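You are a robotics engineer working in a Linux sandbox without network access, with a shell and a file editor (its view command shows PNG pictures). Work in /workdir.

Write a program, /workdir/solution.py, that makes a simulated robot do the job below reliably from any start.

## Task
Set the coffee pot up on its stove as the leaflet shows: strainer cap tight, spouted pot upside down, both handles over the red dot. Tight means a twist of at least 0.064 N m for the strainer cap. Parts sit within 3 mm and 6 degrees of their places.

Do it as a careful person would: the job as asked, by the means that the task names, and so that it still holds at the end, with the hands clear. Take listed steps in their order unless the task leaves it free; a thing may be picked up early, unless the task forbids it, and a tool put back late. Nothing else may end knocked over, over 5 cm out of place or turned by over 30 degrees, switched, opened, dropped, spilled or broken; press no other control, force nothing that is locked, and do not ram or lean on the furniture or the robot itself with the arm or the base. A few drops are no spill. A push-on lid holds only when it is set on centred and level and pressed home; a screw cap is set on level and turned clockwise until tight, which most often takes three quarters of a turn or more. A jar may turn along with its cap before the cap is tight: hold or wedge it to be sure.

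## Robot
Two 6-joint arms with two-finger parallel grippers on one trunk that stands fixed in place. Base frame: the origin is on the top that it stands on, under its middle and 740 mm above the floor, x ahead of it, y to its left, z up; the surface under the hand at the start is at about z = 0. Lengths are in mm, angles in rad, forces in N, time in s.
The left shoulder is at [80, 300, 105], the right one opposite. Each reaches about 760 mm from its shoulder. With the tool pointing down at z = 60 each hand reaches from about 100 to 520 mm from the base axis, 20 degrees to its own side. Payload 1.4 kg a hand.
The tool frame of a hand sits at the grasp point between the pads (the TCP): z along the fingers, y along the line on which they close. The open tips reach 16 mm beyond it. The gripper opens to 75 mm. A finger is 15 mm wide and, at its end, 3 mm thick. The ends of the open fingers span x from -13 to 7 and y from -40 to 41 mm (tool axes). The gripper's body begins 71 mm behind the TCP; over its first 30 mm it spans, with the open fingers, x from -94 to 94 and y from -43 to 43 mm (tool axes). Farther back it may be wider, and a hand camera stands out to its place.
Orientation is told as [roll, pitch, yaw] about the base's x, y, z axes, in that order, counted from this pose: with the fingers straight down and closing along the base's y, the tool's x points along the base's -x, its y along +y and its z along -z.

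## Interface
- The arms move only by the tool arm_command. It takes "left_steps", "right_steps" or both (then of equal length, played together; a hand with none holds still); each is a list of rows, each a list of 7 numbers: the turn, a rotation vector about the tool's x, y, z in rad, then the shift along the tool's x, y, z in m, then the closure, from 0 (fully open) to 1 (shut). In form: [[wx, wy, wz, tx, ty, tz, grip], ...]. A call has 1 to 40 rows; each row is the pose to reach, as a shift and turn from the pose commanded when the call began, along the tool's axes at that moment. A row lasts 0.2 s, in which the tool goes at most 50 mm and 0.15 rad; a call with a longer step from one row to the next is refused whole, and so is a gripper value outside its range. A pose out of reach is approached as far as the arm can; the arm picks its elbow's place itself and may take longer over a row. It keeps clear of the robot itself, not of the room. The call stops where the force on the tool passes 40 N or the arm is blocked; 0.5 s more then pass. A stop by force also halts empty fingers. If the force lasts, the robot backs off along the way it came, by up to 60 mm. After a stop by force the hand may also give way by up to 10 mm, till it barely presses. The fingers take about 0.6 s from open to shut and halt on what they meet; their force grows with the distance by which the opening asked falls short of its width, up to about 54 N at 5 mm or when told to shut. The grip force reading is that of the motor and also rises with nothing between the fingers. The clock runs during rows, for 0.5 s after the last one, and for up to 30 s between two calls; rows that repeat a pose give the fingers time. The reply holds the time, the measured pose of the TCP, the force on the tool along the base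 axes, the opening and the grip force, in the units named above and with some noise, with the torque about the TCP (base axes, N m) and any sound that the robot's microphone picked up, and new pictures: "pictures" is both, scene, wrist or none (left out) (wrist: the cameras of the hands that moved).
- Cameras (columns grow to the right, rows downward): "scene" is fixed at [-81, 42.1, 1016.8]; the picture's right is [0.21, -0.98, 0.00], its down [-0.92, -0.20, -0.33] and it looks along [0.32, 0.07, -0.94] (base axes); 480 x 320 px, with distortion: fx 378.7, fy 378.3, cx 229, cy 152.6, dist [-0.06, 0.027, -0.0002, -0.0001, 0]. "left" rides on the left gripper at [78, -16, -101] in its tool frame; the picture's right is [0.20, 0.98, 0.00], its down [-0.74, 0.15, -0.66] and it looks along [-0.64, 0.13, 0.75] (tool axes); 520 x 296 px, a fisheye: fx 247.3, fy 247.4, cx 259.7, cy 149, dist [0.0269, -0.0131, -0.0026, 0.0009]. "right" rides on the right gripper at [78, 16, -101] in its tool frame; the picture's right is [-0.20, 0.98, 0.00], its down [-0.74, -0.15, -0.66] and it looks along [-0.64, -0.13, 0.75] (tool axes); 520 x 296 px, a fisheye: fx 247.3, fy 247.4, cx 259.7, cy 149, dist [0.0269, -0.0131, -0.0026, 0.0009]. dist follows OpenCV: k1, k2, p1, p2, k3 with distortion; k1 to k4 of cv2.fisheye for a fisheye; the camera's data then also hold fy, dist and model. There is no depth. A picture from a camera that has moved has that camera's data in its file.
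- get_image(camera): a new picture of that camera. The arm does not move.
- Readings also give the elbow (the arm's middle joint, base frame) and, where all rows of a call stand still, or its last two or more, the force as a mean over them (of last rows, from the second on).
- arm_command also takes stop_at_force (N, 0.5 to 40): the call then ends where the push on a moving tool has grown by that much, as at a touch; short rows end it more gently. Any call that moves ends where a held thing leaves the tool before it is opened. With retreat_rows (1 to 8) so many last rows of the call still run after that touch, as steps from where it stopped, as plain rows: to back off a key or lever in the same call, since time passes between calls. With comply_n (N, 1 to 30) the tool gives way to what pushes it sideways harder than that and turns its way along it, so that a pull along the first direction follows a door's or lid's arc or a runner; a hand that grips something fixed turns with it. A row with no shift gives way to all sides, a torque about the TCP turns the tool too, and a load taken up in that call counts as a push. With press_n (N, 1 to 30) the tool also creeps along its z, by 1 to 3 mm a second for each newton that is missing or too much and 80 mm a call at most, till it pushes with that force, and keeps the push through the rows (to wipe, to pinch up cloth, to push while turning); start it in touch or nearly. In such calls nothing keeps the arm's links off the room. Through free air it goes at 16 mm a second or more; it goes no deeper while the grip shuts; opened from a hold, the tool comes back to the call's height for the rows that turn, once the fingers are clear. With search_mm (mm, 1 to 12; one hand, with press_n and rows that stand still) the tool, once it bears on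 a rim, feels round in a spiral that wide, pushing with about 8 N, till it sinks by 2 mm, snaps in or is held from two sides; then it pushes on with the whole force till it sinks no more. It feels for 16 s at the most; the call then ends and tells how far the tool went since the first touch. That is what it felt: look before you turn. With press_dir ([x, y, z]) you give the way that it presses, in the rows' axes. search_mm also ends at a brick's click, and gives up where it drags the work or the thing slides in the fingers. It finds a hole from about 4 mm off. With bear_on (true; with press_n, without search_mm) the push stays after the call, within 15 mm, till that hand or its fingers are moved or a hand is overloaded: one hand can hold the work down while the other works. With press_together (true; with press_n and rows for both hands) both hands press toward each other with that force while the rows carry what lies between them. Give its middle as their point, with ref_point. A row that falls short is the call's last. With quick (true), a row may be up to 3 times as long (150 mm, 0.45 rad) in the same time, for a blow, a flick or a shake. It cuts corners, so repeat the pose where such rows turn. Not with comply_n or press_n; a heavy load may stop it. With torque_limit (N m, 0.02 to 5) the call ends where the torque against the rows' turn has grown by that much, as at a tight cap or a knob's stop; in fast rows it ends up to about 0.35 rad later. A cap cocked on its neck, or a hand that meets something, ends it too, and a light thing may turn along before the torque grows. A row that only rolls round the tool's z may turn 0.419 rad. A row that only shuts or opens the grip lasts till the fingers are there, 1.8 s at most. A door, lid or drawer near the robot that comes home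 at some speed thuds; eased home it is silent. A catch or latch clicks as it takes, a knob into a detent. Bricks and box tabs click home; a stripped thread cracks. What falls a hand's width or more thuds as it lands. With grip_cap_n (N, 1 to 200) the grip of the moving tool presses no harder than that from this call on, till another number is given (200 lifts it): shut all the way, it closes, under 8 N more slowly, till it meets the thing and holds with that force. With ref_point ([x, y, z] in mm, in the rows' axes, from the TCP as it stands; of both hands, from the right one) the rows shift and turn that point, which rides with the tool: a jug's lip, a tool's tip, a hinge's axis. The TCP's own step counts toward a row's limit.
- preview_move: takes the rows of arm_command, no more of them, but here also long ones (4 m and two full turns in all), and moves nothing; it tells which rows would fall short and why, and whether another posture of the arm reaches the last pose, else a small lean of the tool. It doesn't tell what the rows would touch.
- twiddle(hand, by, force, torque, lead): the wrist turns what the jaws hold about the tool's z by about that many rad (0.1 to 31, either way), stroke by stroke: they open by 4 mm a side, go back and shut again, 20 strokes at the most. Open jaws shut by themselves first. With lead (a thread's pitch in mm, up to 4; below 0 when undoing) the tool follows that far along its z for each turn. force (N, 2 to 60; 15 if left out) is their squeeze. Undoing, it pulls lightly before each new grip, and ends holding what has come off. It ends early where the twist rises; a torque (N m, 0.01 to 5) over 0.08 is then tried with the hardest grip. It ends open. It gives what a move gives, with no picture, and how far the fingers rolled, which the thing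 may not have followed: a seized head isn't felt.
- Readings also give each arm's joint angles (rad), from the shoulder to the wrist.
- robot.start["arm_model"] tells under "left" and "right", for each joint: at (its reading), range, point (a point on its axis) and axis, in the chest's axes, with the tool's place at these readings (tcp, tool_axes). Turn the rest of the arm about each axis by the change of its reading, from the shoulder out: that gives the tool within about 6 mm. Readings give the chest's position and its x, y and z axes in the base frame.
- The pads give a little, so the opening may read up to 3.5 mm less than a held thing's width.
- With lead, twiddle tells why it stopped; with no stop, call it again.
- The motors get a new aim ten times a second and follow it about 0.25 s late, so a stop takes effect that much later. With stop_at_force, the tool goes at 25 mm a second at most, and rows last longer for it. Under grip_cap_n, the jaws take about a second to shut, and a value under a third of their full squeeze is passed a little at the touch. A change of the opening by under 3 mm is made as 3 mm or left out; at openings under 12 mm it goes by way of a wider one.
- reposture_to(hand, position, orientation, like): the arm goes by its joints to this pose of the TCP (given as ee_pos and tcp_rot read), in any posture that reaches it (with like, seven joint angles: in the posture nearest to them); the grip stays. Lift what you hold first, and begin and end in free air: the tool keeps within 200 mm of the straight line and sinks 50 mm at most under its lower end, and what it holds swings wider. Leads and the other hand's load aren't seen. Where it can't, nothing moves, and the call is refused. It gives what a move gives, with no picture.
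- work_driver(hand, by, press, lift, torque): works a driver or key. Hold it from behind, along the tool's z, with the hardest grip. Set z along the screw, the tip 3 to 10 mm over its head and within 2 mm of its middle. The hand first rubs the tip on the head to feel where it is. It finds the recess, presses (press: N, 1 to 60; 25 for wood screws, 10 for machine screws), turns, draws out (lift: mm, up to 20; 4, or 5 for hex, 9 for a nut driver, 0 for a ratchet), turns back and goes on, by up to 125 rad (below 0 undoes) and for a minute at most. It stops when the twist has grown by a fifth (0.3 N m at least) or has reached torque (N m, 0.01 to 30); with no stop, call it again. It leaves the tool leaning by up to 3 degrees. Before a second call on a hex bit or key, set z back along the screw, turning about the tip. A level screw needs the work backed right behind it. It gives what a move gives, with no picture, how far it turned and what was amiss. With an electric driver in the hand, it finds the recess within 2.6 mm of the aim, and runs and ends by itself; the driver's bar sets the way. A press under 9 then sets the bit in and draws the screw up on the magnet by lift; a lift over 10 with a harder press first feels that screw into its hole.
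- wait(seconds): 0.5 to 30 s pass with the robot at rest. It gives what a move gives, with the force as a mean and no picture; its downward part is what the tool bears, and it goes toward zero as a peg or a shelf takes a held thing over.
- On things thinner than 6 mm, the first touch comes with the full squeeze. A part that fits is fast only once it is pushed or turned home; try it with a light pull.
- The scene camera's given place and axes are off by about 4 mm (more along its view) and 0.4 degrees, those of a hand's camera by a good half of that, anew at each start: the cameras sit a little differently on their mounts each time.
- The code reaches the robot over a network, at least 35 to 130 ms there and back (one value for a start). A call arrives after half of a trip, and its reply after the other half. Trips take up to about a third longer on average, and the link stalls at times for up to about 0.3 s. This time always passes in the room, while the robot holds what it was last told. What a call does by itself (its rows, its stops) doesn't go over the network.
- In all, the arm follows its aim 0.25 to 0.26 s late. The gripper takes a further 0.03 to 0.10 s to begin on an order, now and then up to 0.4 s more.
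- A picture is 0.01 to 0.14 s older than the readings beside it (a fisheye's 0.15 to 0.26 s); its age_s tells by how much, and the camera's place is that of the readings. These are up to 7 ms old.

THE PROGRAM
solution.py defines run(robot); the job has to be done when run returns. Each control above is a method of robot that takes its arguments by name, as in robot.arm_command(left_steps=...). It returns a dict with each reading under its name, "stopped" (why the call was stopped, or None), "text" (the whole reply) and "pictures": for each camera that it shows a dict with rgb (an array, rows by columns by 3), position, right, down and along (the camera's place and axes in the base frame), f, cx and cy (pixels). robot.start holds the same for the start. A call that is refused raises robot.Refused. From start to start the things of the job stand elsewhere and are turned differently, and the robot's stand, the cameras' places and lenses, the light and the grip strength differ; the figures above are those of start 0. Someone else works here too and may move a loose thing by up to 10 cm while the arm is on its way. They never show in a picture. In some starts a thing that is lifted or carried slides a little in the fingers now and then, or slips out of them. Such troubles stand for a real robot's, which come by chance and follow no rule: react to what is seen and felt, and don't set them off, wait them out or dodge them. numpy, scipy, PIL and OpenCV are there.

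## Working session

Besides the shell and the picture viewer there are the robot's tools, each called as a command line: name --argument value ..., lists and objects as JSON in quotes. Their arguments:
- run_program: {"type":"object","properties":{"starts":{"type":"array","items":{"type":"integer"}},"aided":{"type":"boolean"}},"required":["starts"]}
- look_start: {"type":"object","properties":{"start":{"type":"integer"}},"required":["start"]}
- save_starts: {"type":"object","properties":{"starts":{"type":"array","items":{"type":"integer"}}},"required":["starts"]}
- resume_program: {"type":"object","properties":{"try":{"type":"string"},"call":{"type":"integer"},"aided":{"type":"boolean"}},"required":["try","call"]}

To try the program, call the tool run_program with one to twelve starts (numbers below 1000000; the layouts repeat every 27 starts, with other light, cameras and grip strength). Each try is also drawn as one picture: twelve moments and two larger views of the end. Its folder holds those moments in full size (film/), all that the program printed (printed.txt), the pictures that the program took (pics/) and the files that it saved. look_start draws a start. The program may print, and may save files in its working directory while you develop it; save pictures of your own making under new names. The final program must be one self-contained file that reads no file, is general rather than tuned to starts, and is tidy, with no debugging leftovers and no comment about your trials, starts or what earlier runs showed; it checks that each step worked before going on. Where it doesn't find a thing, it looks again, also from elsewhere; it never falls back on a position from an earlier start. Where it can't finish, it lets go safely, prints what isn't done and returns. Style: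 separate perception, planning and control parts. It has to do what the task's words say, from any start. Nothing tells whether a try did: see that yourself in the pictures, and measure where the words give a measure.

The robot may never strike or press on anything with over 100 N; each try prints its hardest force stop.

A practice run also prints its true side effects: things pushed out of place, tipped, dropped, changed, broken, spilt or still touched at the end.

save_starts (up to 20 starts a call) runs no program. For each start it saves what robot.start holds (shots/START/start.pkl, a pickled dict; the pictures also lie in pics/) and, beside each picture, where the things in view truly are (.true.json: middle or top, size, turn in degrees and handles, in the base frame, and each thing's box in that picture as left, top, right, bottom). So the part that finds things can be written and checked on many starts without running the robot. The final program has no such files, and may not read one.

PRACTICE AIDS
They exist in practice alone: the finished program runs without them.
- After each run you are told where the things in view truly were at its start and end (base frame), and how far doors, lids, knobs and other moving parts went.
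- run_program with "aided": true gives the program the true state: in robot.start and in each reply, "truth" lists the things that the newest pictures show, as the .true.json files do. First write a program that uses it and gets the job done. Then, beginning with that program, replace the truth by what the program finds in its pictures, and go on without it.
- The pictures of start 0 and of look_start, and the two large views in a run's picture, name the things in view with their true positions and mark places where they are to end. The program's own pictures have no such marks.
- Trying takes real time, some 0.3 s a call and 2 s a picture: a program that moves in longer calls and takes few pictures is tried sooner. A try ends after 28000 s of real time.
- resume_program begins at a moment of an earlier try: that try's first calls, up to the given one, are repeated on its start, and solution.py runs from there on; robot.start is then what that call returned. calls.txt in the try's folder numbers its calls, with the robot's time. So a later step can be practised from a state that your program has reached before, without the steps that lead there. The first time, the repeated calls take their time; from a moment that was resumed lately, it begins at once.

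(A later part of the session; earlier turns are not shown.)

```bash
cd /workdir && cat src/1_geometry.py src/2_models.py
```

```text
"""Sets a flip coffee pot up on its spirit stove.

The order is the leaflet's: burner into the ring, boiler onto the posts, basket into the
boiler, strainer cap screwed tight, spouted pot upside down on top, handles over the dot.

Parts of the file: geometry, models, perception, planning, control, the job.
Lengths are in mm, angles in rad, forces in N. Poses are 4 x 4 matrices.
"""
import itertools
from collections import Counter, namedtuple
from functools import partial
from math import acos, asin, atan2, cos, hypot, pi, radians, sin

import cv2
import numpy as np
from scipy.ndimage import gaussian_filter1d, maximum_filter1d
from scipy.spatial.transform import Rotation


class Trouble(Exception):
    """A step could not be done."""


class Missing(Trouble):
    """A thing is not seen where it should be."""

    def __init__(self, name):
        super().__init__(f"the {name} is not where it was")
        self.name = name


# ======================================================================================
# Geometry
# ======================================================================================

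def rot_x(a):
    return np.array([[1, 0, 0], [0, cos(a), -sin(a)], [0, sin(a), cos(a)]])


def rot_y(a):
    return np.array([[cos(a), 0, sin(a)], [0, 1, 0], [-sin(a), 0, cos(a)]])


def rot_z(a):
    return np.array([[cos(a), -sin(a), 0], [sin(a), cos(a), 0], [0, 0, 1]])


def pose(position=(0, 0, 0), rotation=None):
    matrix = np.eye(4)
    matrix[:3, 3] = position
    if rotation is not None:
        matrix[:3, :3] = rotation
    return matrix


def upright(x=0.0, y=0.0, z=0.0, yaw=0.0):
    return pose((x, y, z), rot_z(yaw))


def raised(matrix, height):
    return pose((0, 0, height)) @ matrix


def inverse(matrix):
    return pose(-matrix[:3, :3].T @ matrix[:3, 3], matrix[:3, :3].T)


def carry(matrix, points):
    return np.asarray(points, float) @ matrix[:3, :3].T + matrix[:3, 3]


def from_twist(twist):
    """The pose of a shift and a rotation vector."""
    return pose(twist[:3], cv2.Rodrigues(np.array(twist[3:], float))[0])


def to_twist(matrix):
    return np.concatenate([matrix[:3, 3], cv2.Rodrigues(matrix[:3, :3].copy())[0].ravel()])


def adjoint(matrix):
    """Takes small twists from a frame to the frame that it is given in."""
    result = np.kron(np.eye(2), matrix[:3, :3])
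    result[:3, 3:] = np.cross(matrix[:3, 3], matrix[:3, :3].T).T
    return result


def covariance_in(matrix, covariance):
    """Takes the covariance of small twists from a frame to the frame that it is given in."""
    return adjoint(matrix) @ covariance @ adjoint(matrix).T


def yaw_of(matrix):
    return atan2(matrix[1, 0] - matrix[0, 1], matrix[0, 0] + matrix[1, 1])


def tilt_of(matrix):
    return acos(np.clip(matrix[2, 2], -1, 1))


def is_alike(one, other, shift, turn):
    twist = to_twist(inverse(one) @ other)
    return norm(twist[:3]) < shift and norm(twist[3:]) < turn


def wrap(angle):
    return (angle + pi) % (2 * pi) - pi


def norm(vectors):
    return np.linalg.norm(vectors, axis=-1)


def unit(vectors):
    return vectors / (norm(vectors)[..., None] + 1e-12)


def ring(radius, z, count, x=0.0):
    angles = np.arange(count) * 2 * pi / count
    return np.column_stack([x + radius * np.cos(angles), radius * np.sin(angles), np.full(count, z)])


def lattice(xs, ys, zs):
    return np.array(list(itertools.product(xs, ys, zs)), float)


class Solid:
    """A box, or an upright cylinder, with its middle and half sizes."""

    def __init__(self, frame, half, is_round):
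        self.frame, self.half, self.is_round = frame, np.array(half, float), is_round

    def placed(self, frame):
        return Solid(frame @ self.frame, self.half, self.is_round)

    def local(self, points):
        return (points - self.frame[:3, 3]) @ self.frame[:3, :3]

    def hides(self, points, eye, grow):
        """Which points the solid, grown on all sides, hides from the eye."""
        start = self.local(points)
        way = self.local(eye) - start + 1e-9
        half = self.half + grow
        low, high = (-half - start) / way, (half - start) / way
        enter, leave = np.minimum(low, high).max(-1), np.maximum(low, high).min(-1)
        if self.is_round:
            a = (way[:, :2] ** 2).sum(1)
            b = (way[:, :2] * start[:, :2]).sum(1)
            root = np.sqrt(np.maximum(b * b - a * ((start[:, :2] ** 2).sum(1) - half[0] ** 2), 0))
            enter, leave = np.maximum(enter, (-b - root) / a), np.minimum(leave, (-b + root) / a)
        return (enter < leave) & (leave > 0) & (enter < 1)

    def outline(self):
        """Points along the edges."""
        x, y, z = self.half
        if self.is_round:
            return carry(self.frame, np.vstack([ring(x, h, 12) for h in (-z, 0, z)]))
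        return carry(self.frame, lattice((-x, 0, x), (-y, y), (-z, z)))


class SolidSet:
    """Many solids, for quick distances."""

    def __init__(self, solids):
        self.frames = np.array([solid.frame for solid in solids])
        self.halves = np.array([solid.half for solid in solids])
        self.is_round = np.array([solid.is_round for solid in solids])

    def distances(self, points):
        """From each solid (rows) to each point (columns); below zero inside."""
        local = np.abs((points - self.frames[:, None, :3, 3]) @ self.frames[:, :3, :3])
        local[self.is_round, :, 0] = norm(local[self.is_round, :, :2])
        local[self.is_round, :, 1] = 0
        beyond = local - self.halves[:, None]
        return norm(np.maximum(beyond, 0)) + np.minimum(beyond.max(-1), 0)


def cylinder(radius, bottom, top):
    return Solid(pose((0, 0, (bottom + top) / 2)), (radius, radius, (top - bottom) / 2), True)


def box(low, high):
    low, high = np.array(low, float), np.array(high, float)
    return Solid(pose((low + high) / 2), (high - low) / 2, False)


# ======================================================================================
# Models: the robot
# ======================================================================================

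HANDS = ("left", "right")
MIRROR = {"left": -1, "right": 1}
FOOT = {"left": np.array([60.0, 300.0, 0.0]), "right": np.array([60.0, -300.0, 0.0])}
SHOULDER_OUT, SHOULDER_UP, UPPER_ARM, WRIST_DROP = 20.0, 105.0, 264.0, 74.0
FOREARM, ELBOW_CRANK = hypot(245, 60), atan2(60, 245)
WRIST_IN_TOOL = np.array([-44.0, 0.0, -166.3])
MOVING_JOINTS = [0, 1, 3, 4, 5, 6]
JOINT_LOW = np.array([-2.583, -1.535, 0.035, -1.535, 0.035, -2.059])
JOINT_HIGH = np.array([3.019, 2.059, 3.054, 1.535, 3.106, 2.059])
JOINT_STIFFNESS = np.array([80.0, 80.0, 80.0, 10.0, 10.0, 10.0])
DOWN = np.diag([-1.0, 1.0, -1.0])
FULL_OPENING = 75.0
CAMERA_IN_TOOL = {
    hand: pose((78.2, 16.1 * m, -99.8), rot_z(m * 0.2049) @ rot_y(-0.7163) @ rot_z(pi / 2))
    for hand, m in MIRROR.items()}

# A finger from its end back: z, the x of its two edges, and its thickness (tool axes).
FINGER_PROFILE = np.array([[15.5, -4, 6.5, 3], [0, -19, 8, 6], [-20, -38, 9, 10],
                           [-40, -62, 10, 19], [-58, -98, 10, 27], [-80, -98, 10, 27]])


def arm_chain(hand, q):
    """The tool's pose, and a point on each joint's axis with the axes."""
    m = MIRROR[hand]
    swing = rot_z(m * q[0])
    out, side, up = swing.T
    shoulder = FOOT[hand] + SHOULDER_OUT * out + SHOULDER_UP * up
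    elbow = shoulder + UPPER_ARM * (sin(q[1]) * out + cos(q[1]) * up)
    slope = q[1] + q[2] - ELBOW_CRANK
    knuckle = elbow + FOREARM * (sin(slope) * out + cos(slope) * up)
    pitched = swing @ rot_y(q[1] + q[2] + q[3] - pi)
    wrist = knuckle - WRIST_DROP * pitched[:, 2]
    turned = pitched @ rot_x(-m * (q[4] - pi / 2)) @ rot_z(-m * q[5])
    tool = pose(wrist - turned @ DOWN @ WRIST_IN_TOOL, turned @ DOWN)
    points = np.array([FOOT[hand], shoulder, elbow, knuckle, wrist, wrist])
    axes = np.array([m * up, side, side, side, -m * pitched[:, 0], -m * turned[:, 2]])
    return tool, points, axes


def tool_pose(hand, q):
    return arm_chain(hand, q)[0]


def jacobian(hand, q):
    tool, points, axes = arm_chain(hand, q)
    return np.vstack([np.cross(axes, tool[:3, 3] - points).T, axes.T])


def joints_for(hand, tool):
    """The joint angles, elbow up, for a pose of the tool; None beyond the arm's length."""
    m = MIRROR[hand]
    x, y, z = carry(tool, WRIST_IN_TOOL) - FOOT[hand]
    swing = atan2(y, x)
    rest = rot_z(-swing) @ tool[:3, :3] @ DOWN
    pitch = atan2(rest[0, 2], rest[2, 2])
    out = hypot(x, y) - SHOULDER_OUT + WRIST_DROP * sin(pitch)
    up = z - SHOULDER_UP + WRIST_DROP * cos(pitch)
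    cosine = (out ** 2 + up ** 2 - UPPER_ARM ** 2 - FOREARM ** 2) / (2 * UPPER_ARM * FOREARM)
    if abs(cosine) > 0.985:
        return None
    bend = acos(cosine)
    lift = atan2(out, up) - atan2(FOREARM * sin(bend), UPPER_ARM + FOREARM * cosine)
    elbow = bend + ELBOW_CRANK
    return np.array([m * swing, lift, elbow, pitch + pi - lift - elbow,
                     pi / 2 + m * asin(rest[1, 2]), -m * atan2(rest[1, 0], rest[1, 1])])


def finger_balls(opening):
    """Balls (x, y, z, radius) that fill both fingers, in the tool frame."""
    balls = []
    for z in (14, 10, 5, 0, -6, -12, -20, -29, -40, -55, -70):
        back, front, thick = (np.interp(-z, -FINGER_PROFILE[:, 0], FINGER_PROFILE[:, k])
                              for k in (1, 2, 3))
        radius = thick / 2
        for x in np.linspace(back + radius, front - radius, 3 if z > -10 else 5):
            balls += [(x, side * (opening / 2 + radius), z, radius) for side in (-1, 1)]
    return np.array(balls)


def palm_balls(hand):
    """Balls round the gripper's body and its camera, in the tool frame."""
    y = CAMERA_IN_TOOL[hand][1, 3]
    return np.array([(x, side, -96, 27) for x in (-12, -45, -78) for side in (-30, 0, 30)]
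                    + [(-44, 0, -135, 36), (15, y / 2, -122, 14), (45, y, -122, 14), (84, y, -109, 24)])


def link_balls(points, axes, m):
    """Balls along the upper arm (the first six), the forearm and the wrist."""
    _, shoulder, elbow, knuckle, wrist, _ = points
    crank = elbow + 0.18 * (knuckle - elbow) + 40 * np.cross(unit(knuckle - elbow), axes[1])
    centres = np.vstack([np.linspace(shoulder, elbow, 6), elbow, np.linspace(crank, knuckle, 6),
                         wrist, wrist - m * 55 * axes[4]])
    return np.column_stack([centres, [44] * 6 + [54, 46, 38, 36, 36, 38, 46, 38, 40]])


def arm_balls(hand, q, fingers, tool=None):
    """Balls round a whole arm: 15 for its links, then the hand's."""
    read_tool, points, axes = arm_chain(hand, q)
    balls = np.vstack([palm_balls(hand), fingers])
    balls[:, :3] = carry(read_tool if tool is None else tool, balls[:, :3])
    return np.vstack([link_balls(points, axes, MIRROR[hand]), balls])


MAST = [cylinder(52, 0, 40), cylinder(36, 0, 130), box((-180, -60, 590), (-90, 60, 730)),
        cylinder(20, 0, 520).placed(pose((0, 0, 100), rot_y(-0.335)))]
ARM_STANDS = [solid.placed(pose(FOOT[hand])) for hand in HANDS
              for solid in (box((-38, -102, 0), (38, 102, 20)), cylinder(50, 0, 110))]
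MAST_SET, OPEN_FINGERS = SolidSet(MAST), finger_balls(FULL_OPENING)
STAND_BOUNDS = SolidSet([solid.placed(pose(FOOT[hand])) for hand in HANDS
                         for solid in (box((-29, -99, 0), (29, 99, 48)), cylinder(52, 0, 118))])


def ball_gap(some, others):
    return (norm(some[:, None, :3] - others[:, :3]) - some[:, None, 3] - others[:, 3]).min()


def body_gap(hand, q):
    """The gap between an arm and the robot as the robot reckons it; it follows no command without one."""
    balls = arm_balls(hand, q, OPEN_FINGERS)
    return min((MAST_SET.distances(balls[2:, :3]) - balls[2:, 3]).min(),
               (STAND_BOUNDS.distances(balls[13:, :3]) - balls[13:, 3]).min(), ball_gap(balls[:7], balls[13:]))


def press_offset(hand, q, push):
    """The offset of the commands that makes the soft joints press straight down with a force."""
    return -push * jacobian(hand, q)[2] / 1000 / JOINT_STIFFNESS


def is_in_range(q, margin=0.0):
    return q is not None and (q > JOINT_LOW + margin).all() and (q < JOINT_HIGH - margin).all()


# ======================================================================================
# Models: the things
# ======================================================================================
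# A thing's frame lies on its axis at its foot; x points to the handle or to the red dot.

BRIGHTNESS, WARMTH, REDNESS, BLUE = range(4)
FALL, DARK_LINE, RISE, END_OF_SMOOTH = -1, 0, 1, 2

# An outline to fit: points with their outward directions and tangents, the picture channel
# it shows in, what that channel does on the way out, from which side it can be used, and how
# far it seems shifted toward the eye, as the edge of a rounded, mirroring rim does.
Edge = namedtuple("Edge", "points outward tangent channel look side drift")

# solids: its shape. edges: for the exact fit. patches: (material, points) for the search.
Thing = namedtuple("Thing", "height has_yaw solids edges patches")


def round_edge(radius, z, channel, look, side="all", drift=0.0, x=0.0, count=48, end=1):
    """A rim that shows from above the thing or, with end -1, from under it."""
    outward = ring(1, 0, count)
    return Edge(ring(radius, z, count, x), outward, np.cross((0, 0, end), outward), channel, look, side, drift)


def straight_edge(start, end, outward, channel, look, side="all", count=20):
    points = np.linspace(start, end, count + 2)[1:-1]
    return Edge(points, np.tile(outward, (count, 1)), np.tile(unit(points[1] - points[0]), (count, 1)),
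                channel, look, side, 0.0)


def sides(radius, start, end, channel, side="rod", count=12):
    """The two lines that bound a rod, from wherever it is seen."""
    return [straight_edge(start, end, (0, radius * sign, 0), channel, RISE, side, count) for sign in (-1, 1)]


def arch(rest, radius, z, end):
    """The upper half of a rim of a lying part; the lower half mirrors the table, and does not show."""
    outward = ring(1, 0, 64)
    outward = outward[outward @ rest[2, :3] > 0.3]
    return Edge(radius * outward + (0, 0, z), outward + (0, 0, end), np.cross((0, 0, 1), outward), WARMTH, RISE, "arch", 0.0)


def board_edges(z, side):
    corners = [(-54.6, -52.1, z), (98.4, -52.1, z), (98.4, 52.1, z), (-54.6, 52.1, z)]
    outward = [(0, -1, 0), (1, 0, 0), (0, 1, 0), (-1, 0, 0)]
    return [straight_edge(corners[k], corners[(k + 1) % 4], outward[k], BRIGHTNESS, RISE, side)
            for k in range(4)]


def can(handle_z, rims, extra=()):
    """The boiler and the pot: a metal can with a black handle."""
    return Thing(
        60, True,
        [cylinder(28, 0, 60), cylinder(7, 28, 88).placed(pose((0, 0, handle_z), rot_y(pi / 2))), *extra],
        rims + sides(7.0, (47, 0, handle_z), (86, 0, handle_z), BRIGHTNESS),
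        [("metal", np.vstack([ring(21, 60, 10), ring(9, 60, 4)])),
         ("wood", ring(39, 60, 14)[1:]),
         ("black", lattice((52, 62, 72, 82), [0], [handle_z])),
         ("wood", np.vstack([lattice((60, 80), (-17, 17), [handle_z]), (100, 0, handle_z)]))])


HANDLE_HEIGHT = {"boiler": 43.7, "pot": 15.4}
CANS = tuple(HANDLE_HEIGHT)
THINGS = {
    "stove": Thing(
        67, True,
        [box((-55, -52, 0), (98, 52, 14))]
        + [box((27, -2, 14), (39, 2, 67)).placed(upright(yaw=pi / 4 + k * pi / 2)) for k in range(4)],
        board_edges(14, "far") + board_edges(2.0, "near")
        + [round_edge(27.2, 21.3, BRIGHTNESS, FALL, "far"), round_edge(23.95, 21.4, BRIGHTNESS, RISE, "near"),
           round_edge(7.05, 15.2, REDNESS, FALL, x=80.7, count=20)],
        [("brown", np.vstack([lattice((-46, 0, 44, 66, 90), (-43, 43), [14]),
                              lattice((-46, 44, 60), (-12, 12), [14])])),
         ("red", ring(2, 14, 3, 80.7)),
         ("wood", np.vstack([lattice((-40, 0, 40, 80), (-68, 68), [7]),
                             lattice((-71, 114), (-30, 30), [7])]))]),
    "burner": Thing(
        24, False, [cylinder(22, 0, 17), cylinder(17, 0, 24)],
        [round_edge(10.95, 24.7, WARMTH, RISE, drift=1.5, count=32), round_edge(21.75, 0.4, WARMTH, FALL, "foot")],
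        [("metal", ring(4, 24, 4)), ("brass", ring(18, 21, 10)), ("wood", ring(38, 14, 10))]),
    "boiler": can(HANDLE_HEIGHT["boiler"], [round_edge(27.9, 59.9, WARMTH, RISE, drift=0.55, count=64),
                                            round_edge(28.0, 0, BRIGHTNESS, END_OF_SMOOTH, "foot", count=64)]),
    "basket": Thing(
        68, False, [cylinder(26, 0, 50), cylinder(28, 49, 53), cylinder(23.5, 50, 68)],
        [round_edge(21.05, 68.7, BRIGHTNESS, RISE, drift=1.3), round_edge(28.1, 52.6, WARMTH, RISE, "near"),
         round_edge(24.45, 58.5, BRIGHTNESS, DARK_LINE, "near"), round_edge(25.05, 0.5, WARMTH, FALL, "foot")],
        [("brown", np.vstack([ring(14, 66, 8), ring(5, 66, 3)])), ("thin metal", ring(24.5, 64, 12)),
         ("wood", ring(43, 58, 12))]),
    "cap": Thing(
        13, False, [cylinder(25.4, 0, 12.5)],
        [round_edge(25.1, 13.2, WARMTH, RISE, drift=4.0, count=64), round_edge(25.4, 0, WARMTH, FALL, "foot"),
         round_edge(3.8, 13.7, BRIGHTNESS, DARK_LINE, "close", drift=1.9, count=12),
         round_edge(11.9, 13.7, BRIGHTNESS, DARK_LINE, "close", drift=1.9, count=32)],
        [("bright metal", ring(21, 13, 10)), ("metal", ring(10, 13, 6)), ("wood", ring(33, 12, 12))]),
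    "pot": can(HANDLE_HEIGHT["pot"], [round_edge(28.0, 59.7, WARMTH, RISE, drift=3.3, count=64),
                                      round_edge(27.7, -1.5, WARMTH, FALL, "foot")],
               [box((-59, -5, 14), (-28, 5, 56))]),
}

# A way in which a thing rests on the table: its pose over the spot, and what shows of it then.
Posture = namedtuple("Posture", "rest edges patches")


def resting(name, rotation):
    """The pose of a thing, turned so, with its middle over the origin and its lowest point on the table."""
    turned = pose(rotation=rotation) @ upright(z=-THINGS[name].height / 2)
    return raised(turned, -min(solid.placed(turned).outline()[:, 2].min() for solid in THINGS[name].solids))


def lying_can(name, mouth, side):
    """A can on its side, with the end of its handle on the table. Its mouth is its lower (-1) or upper end."""
    z, rest = HANDLE_HEIGHT[name], resting(name, rot_y(0.235) @ rot_x(side * pi / 2))
    return Posture(
        rest,
        [arch(rest, 27.8, 0, -1), arch(rest, 27.8, 60, 1), round_edge(27.6, 30 + 30 * mouth, WARMTH, RISE, "far", end=mouth),
         *sides(28, (0, 0, 0), (0, 0, 60), WARMTH, "flank"), *sides(5.9, (47, 0, z), (86, 0, z), WARMTH, "flank")],
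        [("metal", lattice((-10, 0, 10), [0], (16, 30, 44))), ("black", lattice((52, 62, 72, 82), [0], [z])),
         ("wood", np.vstack([lattice((60, 80), [0], (z - 17, z + 17)), lattice((-15, 15), [0], (-20, 80))]))])


def lying_basket(tilt):
    rest = resting("basket", rot_x(tilt))
    return Posture(
        rest,
        [arch(rest, 25, 0, -1), arch(rest, 22.7, 68, 1), round_edge(24.6, 0, WARMTH, RISE, "far", end=-1),
         round_edge(21.3, 68.4, BRIGHTNESS, RISE, "near"), round_edge(22.3, 68, WARMTH, RISE, "far"),
         round_edge(25.3, 50, BRIGHTNESS, DARK_LINE, "near", end=-1), *sides(25.2, (0, 0, 0), (0, 0, 48), WARMTH, "flank")],
        [("metal", lattice((-9, 0, 9), [0], (12, 25, 38, 50))),
         ("wood", np.vstack([lattice((-42, 42), [0], (8, 34, 60)), lattice((-12, 12), [0], (-18, 86))]))])


POSTURES = {name: [Posture(np.eye(4), thing.edges, thing.patches)] for name, thing in THINGS.items()}
POSTURES["boiler"] += [POSTURES["boiler"][0]._replace(rest=resting("boiler", rot_y(radians(32)))),
                       lying_can("boiler", 1, -1), lying_can("boiler", 1, 1)]
POSTURES["pot"] += [lying_can("pot", -1, -1), lying_can("pot", -1, 1)]
POSTURES["basket"] += [
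    lying_basket(radians(87)), lying_basket(radians(111)),
    Posture(resting("basket", rot_x(pi)),
            [round_edge(25, 0, WARMTH, RISE, end=-1), round_edge(28.1, 49.5, WARMTH, RISE, "near", end=-1)],
            [("metal", np.vstack([ring(17, 0, 8), ring(6, 0, 3)])), ("wood", ring(37, 0, 12))])]


def middle_of(name, place):
    return carry(place, (0, 0, THINGS[name].height / 2))


def is_upright(place):
    return tilt_of(place) < 0.2


def is_lying(place):
    return abs(place[2, 2]) < 0.7


def posture_of(name, place):
    return max(POSTURES[name], key=lambda posture: posture.rest[2, :3] @ place[2, :3])


# The leaflet leans back from its foot at y = -96; the wall is behind it.
LEAFLET_FACE = pose((0, -96, 0), rot_x(radians(60)))
LEAFLET_SOLIDS = [box((-212, 0, -12), (212, 308, 0)).placed(LEAFLET_FACE),
                  box((-212, -20, 0), (212, 98, 130)), box((-212, 50, 0), (212, 98, 265))]
WALL, WALL_BEHIND_LEAFLET = box((-450, 0, 0), (450, 300, 900)), 115
LEAFLET_PATCHES = [
    ("bright metal", carry(LEAFLET_FACE, np.vstack([lattice(range(-190, 200, 38), [12], [0]),
                                                    lattice((-196, 196), (30, 130, 170, 280), [0]),
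                                                    lattice((-100, 2, 100), (50, 110, 200), [0])]))),
    ("brown", carry(LEAFLET_FACE, [(-140, 190, 0), (-160, 194, 0), (65, 45, 0), (180, 52, 0),
                                   (125, 50, 0), (175, 90, 0), (125, 92, 0)])),
    ("wood", np.vstack([lattice(range(-200, 201, 50), [-112], [0]), lattice((-232, 232), [-90], [0])]))]

# How a part goes on: what carries it, its seat above that thing's foot, its play there, and the
# heights above the seat at which it first meets that thing and from which it finds its own way.
# How it is held: its width, the height of the finger ends above its foot, how far behind them its
# axis passes, and the best lean of the hand.
Part = namedtuple("Part", "base seat play entry guided width tip_height depth lean")
PARTS = {
    "burner": Part("stove", 16, 1.2, 51, 4.0, 44, 12.5, 2, 0.38),
    "boiler": Part("stove", 56, 1.2, 11, 4.0, 56, 32, 10, 0.1),
    "basket": Part("boiler", 10, 0.5, 50, 3.0, 48, 57, 5, 0.1),
    "cap": Part("basket", 64.2, 0.3, 4, 2.3, 51, 3.5, 5, 0.1),
    "pot": Part("basket", 53, 0.8, 18, 3.0, 56, 30, 10, 0.1),
}
GRIP_DEPTH = {name: THINGS[name].height - part.tip_height for name, part in PARTS.items()}
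THREAD_PITCH, THREAD_LENGTH = 3.0, 6.0

# Pressed down this hard, the basket does not turn along: while the cap runs free, and till it is tight.
LIGHT_PRESS, FULL_PRESS = 16.0, 27.0
```

```bash
cd /workdir && cat src/3_perception.py src/4_tracking.py
```

```text
# ======================================================================================
# Perception: pictures
# ======================================================================================

def ramp(values, start, end):
    return np.clip((values - start) / (end - start), 0, 1)


def sample(image, pixels, outside=0.0):
    pixels = np.asarray(pixels, np.float32)
    rows = pixels.reshape(len(pixels), -1, 2)
    return cv2.remap(image, rows[..., 0], rows[..., 1], cv2.INTER_LINEAR,
                     borderValue=outside).reshape(pixels.shape[:-1])


class Picture:
    """A picture with its lens, balanced on the colour of the table."""

    def __init__(self, data, usual_wood=None):
        axes = np.array([data["right"], data["down"], data["along"]], float).T
        self.pose = pose(data["position"], Rotation.from_matrix(axes).as_matrix())
        self.focal = np.array([data["f"], data.get("fy", data["f"])])
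        self.centre = np.array([data["cx"], data["cy"]])
        self.distortion = np.array(data.get("dist", np.zeros(5)), float)
        self.is_fisheye = data.get("model") == "fisheye"
        rgb = np.asarray(data["rgb"], np.float32) + 4
        self.wood = self.table_colour(rgb, usual_wood)
        self.balanced = rgb / self.wood
        red, green, blue = np.moveaxis(self.balanced * np.float32([165, 135, 95]), -1, 0)
        self.channels = [(red + 2 * green + blue) / 4, red - blue, red - green, blue.copy()]
        self.usable = np.ones(rgb.shape[:2], np.float32)
        if self.is_fisheye:
            rows, columns = np.indices(rgb.shape[:2])
            self.usable[np.hypot(columns - self.centre[0], rows - self.centre[1]) > 250] = 0

    @staticmethod
    def table_colour(rgb, usual):
        red, green, blue = np.moveaxis(rgb, -1, 0)
        tint, hue = (red - blue) / (red + blue), (green - blue) / np.maximum(red - blue, 1)
        wood = (tint > 0.13) & (tint < 0.45) & (hue > 0.48) & (hue < 0.9) & (green > 70)
        if wood.mean() < 0.05:
            return np.float32([169, 139, 99]) if usual is None else usual
        return np.median(rgb[wood], axis=0)

    def pixels(self, points):
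        """Where points, given in the camera's frame, show; far outside where they cannot."""
        x, y, z = np.moveaxis(points, -1, 0)
        k = self.distortion
        if self.is_fisheye:
            radius = np.hypot(x, y) + 1e-9
            angle = np.arctan2(radius, z)
            square = angle ** 2
            scale = angle * (1 + square * (k[0] + square * (k[1] + square * (k[2] + square * k[3])))) / radius
            flat, is_seen = np.stack([x * scale, y * scale], -1), angle < 1.4
        else:
            x, y = x / np.maximum(z, 1), y / np.maximum(z, 1)
            square = x * x + y * y
            scale = 1 + square * (k[0] + square * (k[1] + square * k[4]))
            flat = np.stack([x * scale + 2 * k[2] * x * y + k[3] * (square + 2 * x * x),
                             y * scale + 2 * k[3] * x * y + k[2] * (square + 2 * y * y)], -1)
            is_seen = square < 2.2
        return np.where(is_seen[..., None], flat * self.focal + self.centre, -999.0)

    def project(self, points):
        return self.pixels(carry(inverse(self.pose), points))

    def mask_hull(self, points, grow=0):
        """Marks the hull of points, given in the camera's frame, as of no use."""
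        pixels = self.pixels(points)
        pixels = pixels[pixels[:, 0] > -900]
        if len(pixels) > 2:
            hull = cv2.convexHull(np.round(pixels).astype(np.int32))
            cv2.fillConvexPoly(self.usable, hull, 0)
            if grow:
                cv2.polylines(self.usable, [hull], True, 0, 2 * grow)

    def mask_balls(self, balls):
        for *centre, radius in balls:
            centre = carry(inverse(self.pose), centre)
            if centre[2] > 1.5 * radius:
                self.mask_hull(centre + ring(radius, 0, 10))

    def mask_solids(self, solids):
        for solid in solids:
            self.mask_hull(carry(inverse(self.pose), solid.outline()))

    def mask_fingers(self, tool_in_camera, opening):
        for side, k in itertools.product((-1, 1), range(len(FINGER_PROFILE) - 1)):
            corners = [(x, side * (opening / 2 + y), z) for z, back, front, thick in FINGER_PROFILE[k:k + 2]
                       for x in (back, front) for y in (0, thick)]
            self.mask_hull(carry(tool_in_camera, corners), grow=4)
        self.mask_hull(carry(tool_in_camera, lattice((-98, 10), range(-70, 71, 20), (-66, -90))))

    def materials(self):
        """For each material, from -1 to 1 how well a pixel agrees with it; 0 where hidden."""
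        red, green, blue = np.moveaxis(np.log(cv2.GaussianBlur(self.balanced, (0, 0), 0.5)), -1, 0)
        light, cold = green, blue - red
        reddish = red - green + 0.35 * cold
        metal = ramp(cold, 0.2, 0.4)
        brown = ramp(reddish, 0.02, 0.06) * ramp(light, -0.1, -0.35) * ramp(cold, 0.48, 0.36)
        black = ramp(light, -0.35, -0.75)
        brass = ramp(cold, -0.05, -0.28) * ramp(reddish, 0.1, 0.03)
        chances = {
            "metal": metal, "thin metal": ramp(cold, 0.04, 0.2), "bright metal": metal * ramp(light, -0.55, -0.25),
            "brown": brown, "black": black, "brass": brass, "red": ramp(reddish, 0.12, 0.24),
            "wood": ramp(cold, 0.32, 0.14) * (1 - black) * ramp(reddish, 0.09, 0.05) * (1 - 0.5 * brass)}
        return {name: ((2 * chance - 1) * self.usable).astype(np.float32)
                for name, chance in chances.items()}


# ======================================================================================
# Perception: finding things by their colours
# ======================================================================================

Find = namedtuple("Find", "score x y yaw")


def find(picture, materials, patches, area, step, turns, strictness=0.5, count=1):
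    """The best places on the table, within (x0, y0, x1, y1), for a set of coloured patches."""
    margin = int(max(norm(points[:, :2]).max() for _, points in patches) / step) + 2
    xs, ys = np.arange(area[0], area[2], step), np.arange(area[1], area[3], step)
    grid = np.stack(np.meshgrid(area[0] + step * np.arange(-margin, len(xs) + margin),
                                area[1] + step * np.arange(-margin, len(ys) + margin), [0.0],
                                indexing="ij"), -1)[:, :, 0]
    layers = {(material, z): sample(materials[material], picture.project(grid + (0, 0, z)))
              for material, points in patches for z in set(points[:, 2])}
    best, best_yaw = np.full((len(xs), len(ys)), -1.0), np.zeros((len(xs), len(ys)))
    for yaw in np.arange(turns) * 2 * pi / turns:
        agreements = []
        for material, points in patches:
            cells = np.round(carry(upright(yaw=yaw), points) / step).astype(int) + margin
            agreements.append(sum(layers[material, z][i:i + len(xs), j:j + len(ys)]
                                  for (i, j, _), z in zip(cells, points[:, 2])) / len(points))
        score = (1 - strictness) * np.mean(agreements, 0) + strictness * np.min(agreements, 0)
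        best_yaw[score > best] = yaw
        best = np.maximum(best, score)
    best = cv2.GaussianBlur(best, (0, 0), 0.7)
    finds = []
    for _ in range(count):
        i, j = np.unravel_index(best.argmax(), best.shape)
        finds.append(Find(float(best[i, j]), xs[i], ys[j], best_yaw[i, j]))
        best[np.hypot(*np.meshgrid(xs - xs[i], ys - ys[j], indexing="ij")) < 45] = -1
    return finds


# ======================================================================================
# Perception: fitting a thing's edges in a close picture
# ======================================================================================

# pose: the thing in the camera's frame. information, pull: the normal equations of a twist
# from that pose. met: how many edge points were found, and support: their share. surprise: the
# squared distance from the guess, in standard deviations. slopes: how a twist moves the points.
Fit = namedtuple("Fit", "pose information pull met support surprise slopes")

# These edges show only against some backgrounds or from close by, so they count for no support.
FAINT = ("foot", "close", "flank")


class Outline:
    """The points on a thing's edges that can be seen from an eye, in the thing's frame."""

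    def __init__(self, edges, eye, is_on_table):
        parts = []
        for group, edge in enumerate(edges):
            points, outward = edge.points, edge.outward
            if edge.side in ("rod", "flank"):
                outward = unit(np.cross(edge.tangent, eye - points)) * outward.sum(1)[:, None]
                points = points + outward
            view = unit(eye - points)
            facing = (view * unit(outward)).sum(1)
            is_seen = {"far": facing < -0.02, "near": facing > 0.05, "foot": (facing > 0.05) & (not is_on_table),
                       "close": norm(eye - points) < 170}.get(edge.side, facing < 2)
            if edge.side not in ("rod", "flank", "arch"):
                is_seen &= (view * np.cross(outward, edge.tangent)).sum(1) > 0.1
            labels = np.tile([group, edge.channel, edge.look, edge.side in FAINT], (len(points), 1))
            points = points + edge.drift * facing[:, None] * outward
            parts.append(np.hstack([points, outward, edge.tangent, labels])[is_seen])
        self.rows = np.vstack(parts)

    def keep(self, which):
        self.rows = self.rows[which]

    @property
    def points(self):
        return self.rows[:, :3]

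    @property
    def groups(self):
        return self.rows[:, 9].astype(int)

    @property
    def is_faint(self):
        return self.rows[:, 12] > 0

    def is_grey_on_grey(self, picture, pixels, normals):
        """Which points of a metal rim have no warm colour on either side, and so cannot show."""
        sides = [sample(picture.channels[WARMTH], pixels + offset * normals) for offset in (-3, 3)]
        return (self.rows[:, 10] == WARMTH) & (np.maximum(*sides) < 28)

    def trace(self, picture, in_camera):
        """The points' pixels, their normals, and how a twist moves them along these."""
        points = carry(in_camera, self.points)
        pixels = picture.pixels(points)
        slopes = np.stack([picture.pixels(points + 0.1 * axis) - pixels for axis in in_camera[:3, :3].T], -1) * 10
        along = unit(np.einsum("nij,nj->ni", slopes, self.rows[:, 6:9]))
        normals = along[:, ::-1] * (1, -1)
        normals *= np.sign(np.einsum("ni,nij,nj->n", normals, slopes, self.rows[:, 3:6]))[:, None]
        shifts = np.einsum("ni,nij->nj", normals, slopes)
        return pixels, normals, np.hstack([shifts, np.cross(self.points, shifts)])

    def steps(self, picture, pixels, normals, reach):
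        """Offsets along the normals, and at each the step in the picture that the edge should make."""
        offsets = np.arange(-reach - 3, reach + 3.1, 0.5)
        spots = (pixels[:, None, None] + offsets[:, None, None] * normals[:, None, None]
                 + np.array([[-1], [0], [1]]) * (normals[:, ::-1] * (1, -1))[:, None, None])
        profiles = np.array([sample(channel, spots).mean(-1) for channel in picture.channels[:BLUE]])
        slopes = 2 * gaussian_filter1d(profiles, 1.4, order=1)
        own, looks = (self.rows[:, 10].astype(int), np.arange(len(spots))), self.rows[:, 11:12]
        change = np.hypot(slopes[BRIGHTNESS], 0.7 * slopes[WARMTH])
        before = np.pad(maximum_filter1d(change, 11), ((0, 0), (11, 0)))[:, :-11]
        steps = np.select([looks == DARK_LINE, looks == END_OF_SMOOTH],
                          [6 * gaussian_filter1d(profiles[own], 1.8, order=2), (change - 2) * ramp(before, 7, 3.5)],
                          looks * slopes[own])
        return offsets[6:-6], (steps * (sample(picture.usable, spots[:, :, 1]) > 0.99))[:, 6:-6]


def best_twist(offsets, steps, slopes, spread):
    """Searches, by ever closer random draws, for the twist that lays the most points on edges."""
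    random = np.random.default_rng(0)
    merit = np.clip(steps / 9, 0, 1)
    root = np.linalg.cholesky(spread + 1e-10 * np.eye(6))
    slopes = slopes @ root
    draws = np.vstack([np.zeros(6), 1.3 * random.normal(size=(2500, 6))])
    for blur in (3, 2, 1.5, 1, 0.5):
        cells = np.round((slopes @ draws.T - offsets[0]) * 2).astype(int).clip(-1, len(offsets))
        table = np.pad(gaussian_filter1d(merit, blur, axis=1), ((0, 0), (0, 1)))
        scores = np.take_along_axis(table, cells, 1).sum(0) - 0.25 * (draws ** 2).sum(1)
        best = draws[np.argsort(-scores)[:25]]
        jitter = random.multivariate_normal(np.zeros(6), 0.4 * np.cov(best.T) + 1e-4 * np.eye(6), 500)
        draws = np.vstack([best, np.repeat(best, 20, 0) + jitter])
    return root @ draws[0]


def nearest_edges(offsets, steps):
    """For each point the offset of the best step near it, and whether there is one."""
    rows = np.arange(len(steps))
    inner = steps[:, 1:-1]
    is_peak = (inner >= steps[:, :-2]) & (inner > steps[:, 2:]) & (inner > 3.5)
    peak = np.argmax(is_peak * inner * np.exp(-0.5 * (offsets[1:-1] / 1.2) ** 2), 1)
    before, top, after = (steps[rows, peak + k] for k in range(3))
    fine = 0.25 * (before - after) / np.minimum(before - 2 * top + after, -1e-6)
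    return np.where(is_peak[rows, peak], offsets[peak + 1] + fine, 9.0), is_peak[rows, peak]


def edge_biases(groups, normals):
    """How far, in pixels, each edge as a whole may seem grown, shifted or flattened."""
    x, y = normals.T
    shapes = np.column_stack([0.25 * np.ones_like(x), 0.15 * normals, 0.2 * (x * x - y * y), 0.4 * x * y])
    return np.hstack([shapes * (groups == group)[:, None] for group in np.unique(groups)] + [0.1 * normals])


def fit_edges(picture, outline, guess, spread):
    """Fits an outline, from a guess of its pose in the camera with a covariance."""
    pixels, normals, slopes = outline.trace(picture, guess)
    doubt = np.sqrt(np.einsum("ni,ij,nj->n", slopes, spread, slopes).max())
    fitted = guess
    if doubt > 0.5:
        reach = int(min(3.5 * doubt + 2, 20))
        fitted = guess @ from_twist(best_twist(*outline.steps(picture, pixels, normals, reach), slopes, spread))
    for tolerance in (1.5, 1.0, 0.6, 0.45, 0.45):
        pixels, normals, slopes = outline.trace(picture, fitted)
        misses, is_found = nearest_edges(*outline.steps(picture, pixels, normals, 3))
        weights = is_found / (1 + (misses / tolerance) ** 2) / 0.6 ** 2
        columns = np.hstack([slopes, edge_biases(outline.groups, normals)])
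        normal = (columns.T * weights) @ np.column_stack([columns, misses])
        side = np.linalg.solve(normal[6:, 6:-1] + np.eye(len(normal) - 6), normal[6:])
        reduced = normal[:6] - normal[:6, 6:-1] @ side
        information, pull = reduced[:, :6], reduced[:, -1]
        moved = to_twist(inverse(guess) @ fitted)
        twist = np.linalg.solve(np.eye(6) + spread @ information, spread @ pull - moved)
        fitted, pull = fitted @ from_twist(twist), pull - information @ twist
    moved = to_twist(inverse(guess) @ fitted)
    surprise = moved @ np.linalg.solve(spread + 1e-10 * np.eye(6), moved)
    is_shown = (sample(picture.usable, pixels) > 0.99) & ~outline.is_faint
    is_met = is_shown & (np.abs(misses) < 0.8)
    is_due = is_met | (is_shown & ~outline.is_grey_on_grey(picture, pixels, normals))
    support = is_met.sum() / max(is_due.sum(), 0.45 * is_shown.sum(), 10)
    return Fit(fitted, information, pull, (np.abs(misses) < 0.8).sum(), support, surprise, slopes[is_shown])


def pixels_between(fit, other):
    """How far apart two fits of a thing lay the greater part of its edges."""
    return np.percentile(np.abs(fit.slopes @ to_twist(inverse(fit.pose) @ other.pose)), 80)


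# ======================================================================================
# Perception: the estimate of where everything truly is
# ======================================================================================

def spread_of(across, up, tilt, yaw):
    return np.array([across, across, up, tilt, tilt, yaw])


JOINT_PLAY = np.array([0.002, 0.002, 0.002, 0.004, 0.004, 0.004])
ARM_ERRORS = {
    "base": spread_of(15, 6, 0.015, 0.012), "camera": np.array([2, 2, 2, 0.004, 0.004, 0.004]),
    "offset": np.array([0.03, 0.03, 0.03, 0.05, 0.05, 0.05]), "play": JOINT_PLAY,
    "gain": np.full(6, 0.003), "sag": np.array([0, 0.004, 0.004, 0.01, 0.01, 0.01])}


def gravity_torques(tool, points, axes):
    """Roughly what the arm's own weight puts on each joint, in N m."""
    centres = np.array([(points[1] + points[2]) / 2, (points[2] + points[3]) / 2, points[3], points[4],
                        0.6 * points[5] + 0.4 * tool[:3, 3]])
    weights = np.array([0.01, 0.009, 0.004, 0.004, 0.008])
    beyond = np.triu(np.ones((6, 5)), -1) * weights
    levers = beyond @ centres - beyond.sum(1)[:, None] * points
    return levers[:, 0] * axes[:, 1] - levers[:, 1] * axes[:, 0]


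class World:
    """A Kalman filter over the arms' errors and the things' poses.

    Each thing is kept in the frame of its parent: the table (None), a hand or another thing.
    """

    def __init__(self):
        names = [(hand, kind) for hand in HANDS for kind in ARM_ERRORS] + list(THINGS)
        self.slot = {name: slice(6 * k, 6 * k + 6) for k, name in enumerate(names)}
        self.covariance = np.zeros((6 * len(names), 6 * len(names)))
        self.joints, self.parent, self.value = {}, {}, {}
        for hand, kind in names[:-len(THINGS)]:
            self.value[hand, kind] = np.zeros(6)
            self.loosen((hand, kind), ARM_ERRORS[kind])
        for hand in HANDS:
            self.parent[hand, "base"], self.value[hand, "base"] = None, pose(FOOT[hand])
            self.parent[hand, "camera"], self.value[hand, "camera"] = hand, CAMERA_IN_TOOL[hand]
        for hand in HANDS:
            # Straight ahead of its foot an arm reads its position within a few millimetres.
            ahead = pose(FOOT[hand] + (300, 0, 90), DOWN)
            self.joints[hand] = joints_for(hand, ahead)
            self.correct(hand, None, ahead, np.diag([1, 1, 1, 0, 0, 0]) / 3 ** 2)

    # --- reading the estimate

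    def things(self):
        return [name for name in THINGS if name in self.parent]

    def is_loose(self, name):
        return name in self.parent and self.parent[name] is None

    def held_by(self, hand):
        return next((name for name in self.things() if self.parent[name] == hand), None)

    def with_riders(self, name):
        """A thing and all that it carries."""
        return [name] + [rider for other in self.things() if self.parent[other] == name
                         for rider in self.with_riders(other)]

    def joint_terms(self, hand, q):
        return {"offset": 1.0, "play": 1.0, "gain": q - (0, 0.3, 1.3, 1.2, pi / 2, 0),
                "sag": gravity_torques(*arm_chain(hand, q))}

    def joint_error(self, hand, q):
        return sum(term * self.value[hand, kind] for kind, term in self.joint_terms(hand, q).items())

    def tool_at(self, hand, q):
        """The true pose of the tool at these joint readings."""
        return self.value[hand, "base"] @ pose(-FOOT[hand]) @ tool_pose(hand, q + self.joint_error(hand, q))

    def joints_at(self, hand, tool):
        """The joint readings at which the tool truly has this pose; None beyond reach."""
        true = joints_for(hand, pose(FOOT[hand]) @ inverse(self.value[hand, "base"]) @ tool)
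        if true is None:
            return None
        return true - self.joint_error(hand, true - self.value[hand, "offset"])

    def pose_of(self, name):
        if name is None:
            return np.eye(4)
        if name in HANDS:
            return self.tool_at(name, self.joints[name])
        return self.pose_of(self.parent[name]) @ self.value[name]

    def slopes_of(self, name):
        """How the errors of the estimate twist a frame, in its own axes."""
        if name is None:
            return np.zeros((6, len(self.covariance)))
        if name in HANDS:
            q = self.joints[name]
            true = q + self.joint_error(name, q)
            tool = tool_pose(name, true)
            slopes = adjoint(inverse(tool) @ pose(FOOT[name])) @ self.slopes_of((name, "base"))
            by_joint = np.kron(np.eye(2), tool[:3, :3].T) @ jacobian(name, true)
            for kind, term in self.joint_terms(name, q).items():
                slopes[:, self.slot[name, kind]] = by_joint * term
            return slopes
        slopes = adjoint(inverse(self.value[name])) @ self.slopes_of(self.parent[name])
        slopes[:, self.slot[name]] += np.eye(6)
        return slopes

    def relative(self, name, seen_from):
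        """The pose of one frame in another, with its slopes."""
        between = inverse(self.pose_of(seen_from)) @ self.pose_of(name)
        return between, self.slopes_of(name) - adjoint(inverse(between)) @ self.slopes_of(seen_from)

    def doubt(self, name, seen_from):
        slopes = self.relative(name, seen_from)[1]
        return slopes @ self.covariance @ slopes.T

    # --- changing it

    def slack(self, name, spread):
        """The covariance of a small move: by the tool's axes for a held thing, by the table's for a loose one."""
        axes = np.eye(4)
        if name in THINGS and self.parent[name] in HANDS:
            axes = inverse(self.value[name])
        elif name in THINGS and self.parent[name] is None:
            axes = pose(rotation=self.value[name][:3, :3].T)
        return covariance_in(axes, np.diag(np.square(spread)))

    def loosen(self, name, spread):
        self.covariance[self.slot[name], self.slot[name]] += self.slack(name, spread)

    def put(self, name, parent, local, spread):
        """Forgets what was known of a thing's pose and starts anew."""
        self.parent[name], self.value[name] = parent, local
        self.covariance[self.slot[name]] = self.covariance[:, self.slot[name]] = 0
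        self.loosen(name, spread)

    def hand_over(self, name, parent):
        """From now on the thing moves with another parent."""
        local, slopes = self.relative(name, parent)
        change = np.eye(len(self.covariance))
        change[self.slot[name]] = slopes
        self.covariance = change @ self.covariance @ change.T
        self.parent[name], self.value[name] = parent, local

    def rest(self, name, height, play):
        """Takes in that a part stands level on its parent, at a height and about on its axis."""
        seated = upright(z=height, yaw=yaw_of(self.value[name]))
        self.correct(name, self.parent[name], seated, np.diag(spread_of(play, 0.25, 0.003, np.inf) ** -2))

    def move_joints(self, hand, q):
        """Takes in new readings. The play in a joint is renewed as it turns."""
        kept = np.exp(-np.abs(q - self.joints[hand]) / 0.15)
        slot = self.slot[hand, "play"]
        self.joints[hand] = q
        self.value[hand, "play"] = self.value[hand, "play"] * kept
        self.covariance[slot] *= kept[:, None]
        self.covariance[:, slot] *= kept
        self.loosen((hand, "play"), JOINT_PLAY * np.sqrt(1 - kept ** 2))

    def correct(self, name, seen_from, measured, information, pull=np.zeros(6)):
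        """Takes in a measurement of one frame's pose in another."""
        total = np.zeros(len(self.covariance))
        for _ in range(3):
            between, slopes = self.relative(name, seen_from)
            miss = to_twist(inverse(between) @ measured) + slopes @ total
            shared = self.covariance @ slopes.T
            gain = shared @ np.linalg.inv(np.eye(6) + information @ slopes @ shared)
            change = gain @ (information @ miss + pull) - total
            total += change
            for key, value in self.value.items():
                step = change[self.slot[key]]
                self.value[key] = value @ from_twist(step) if value.ndim == 2 else value + step
        self.covariance -= gain @ information @ shared.T
        self.covariance = (self.covariance + self.covariance.T) / 2
```

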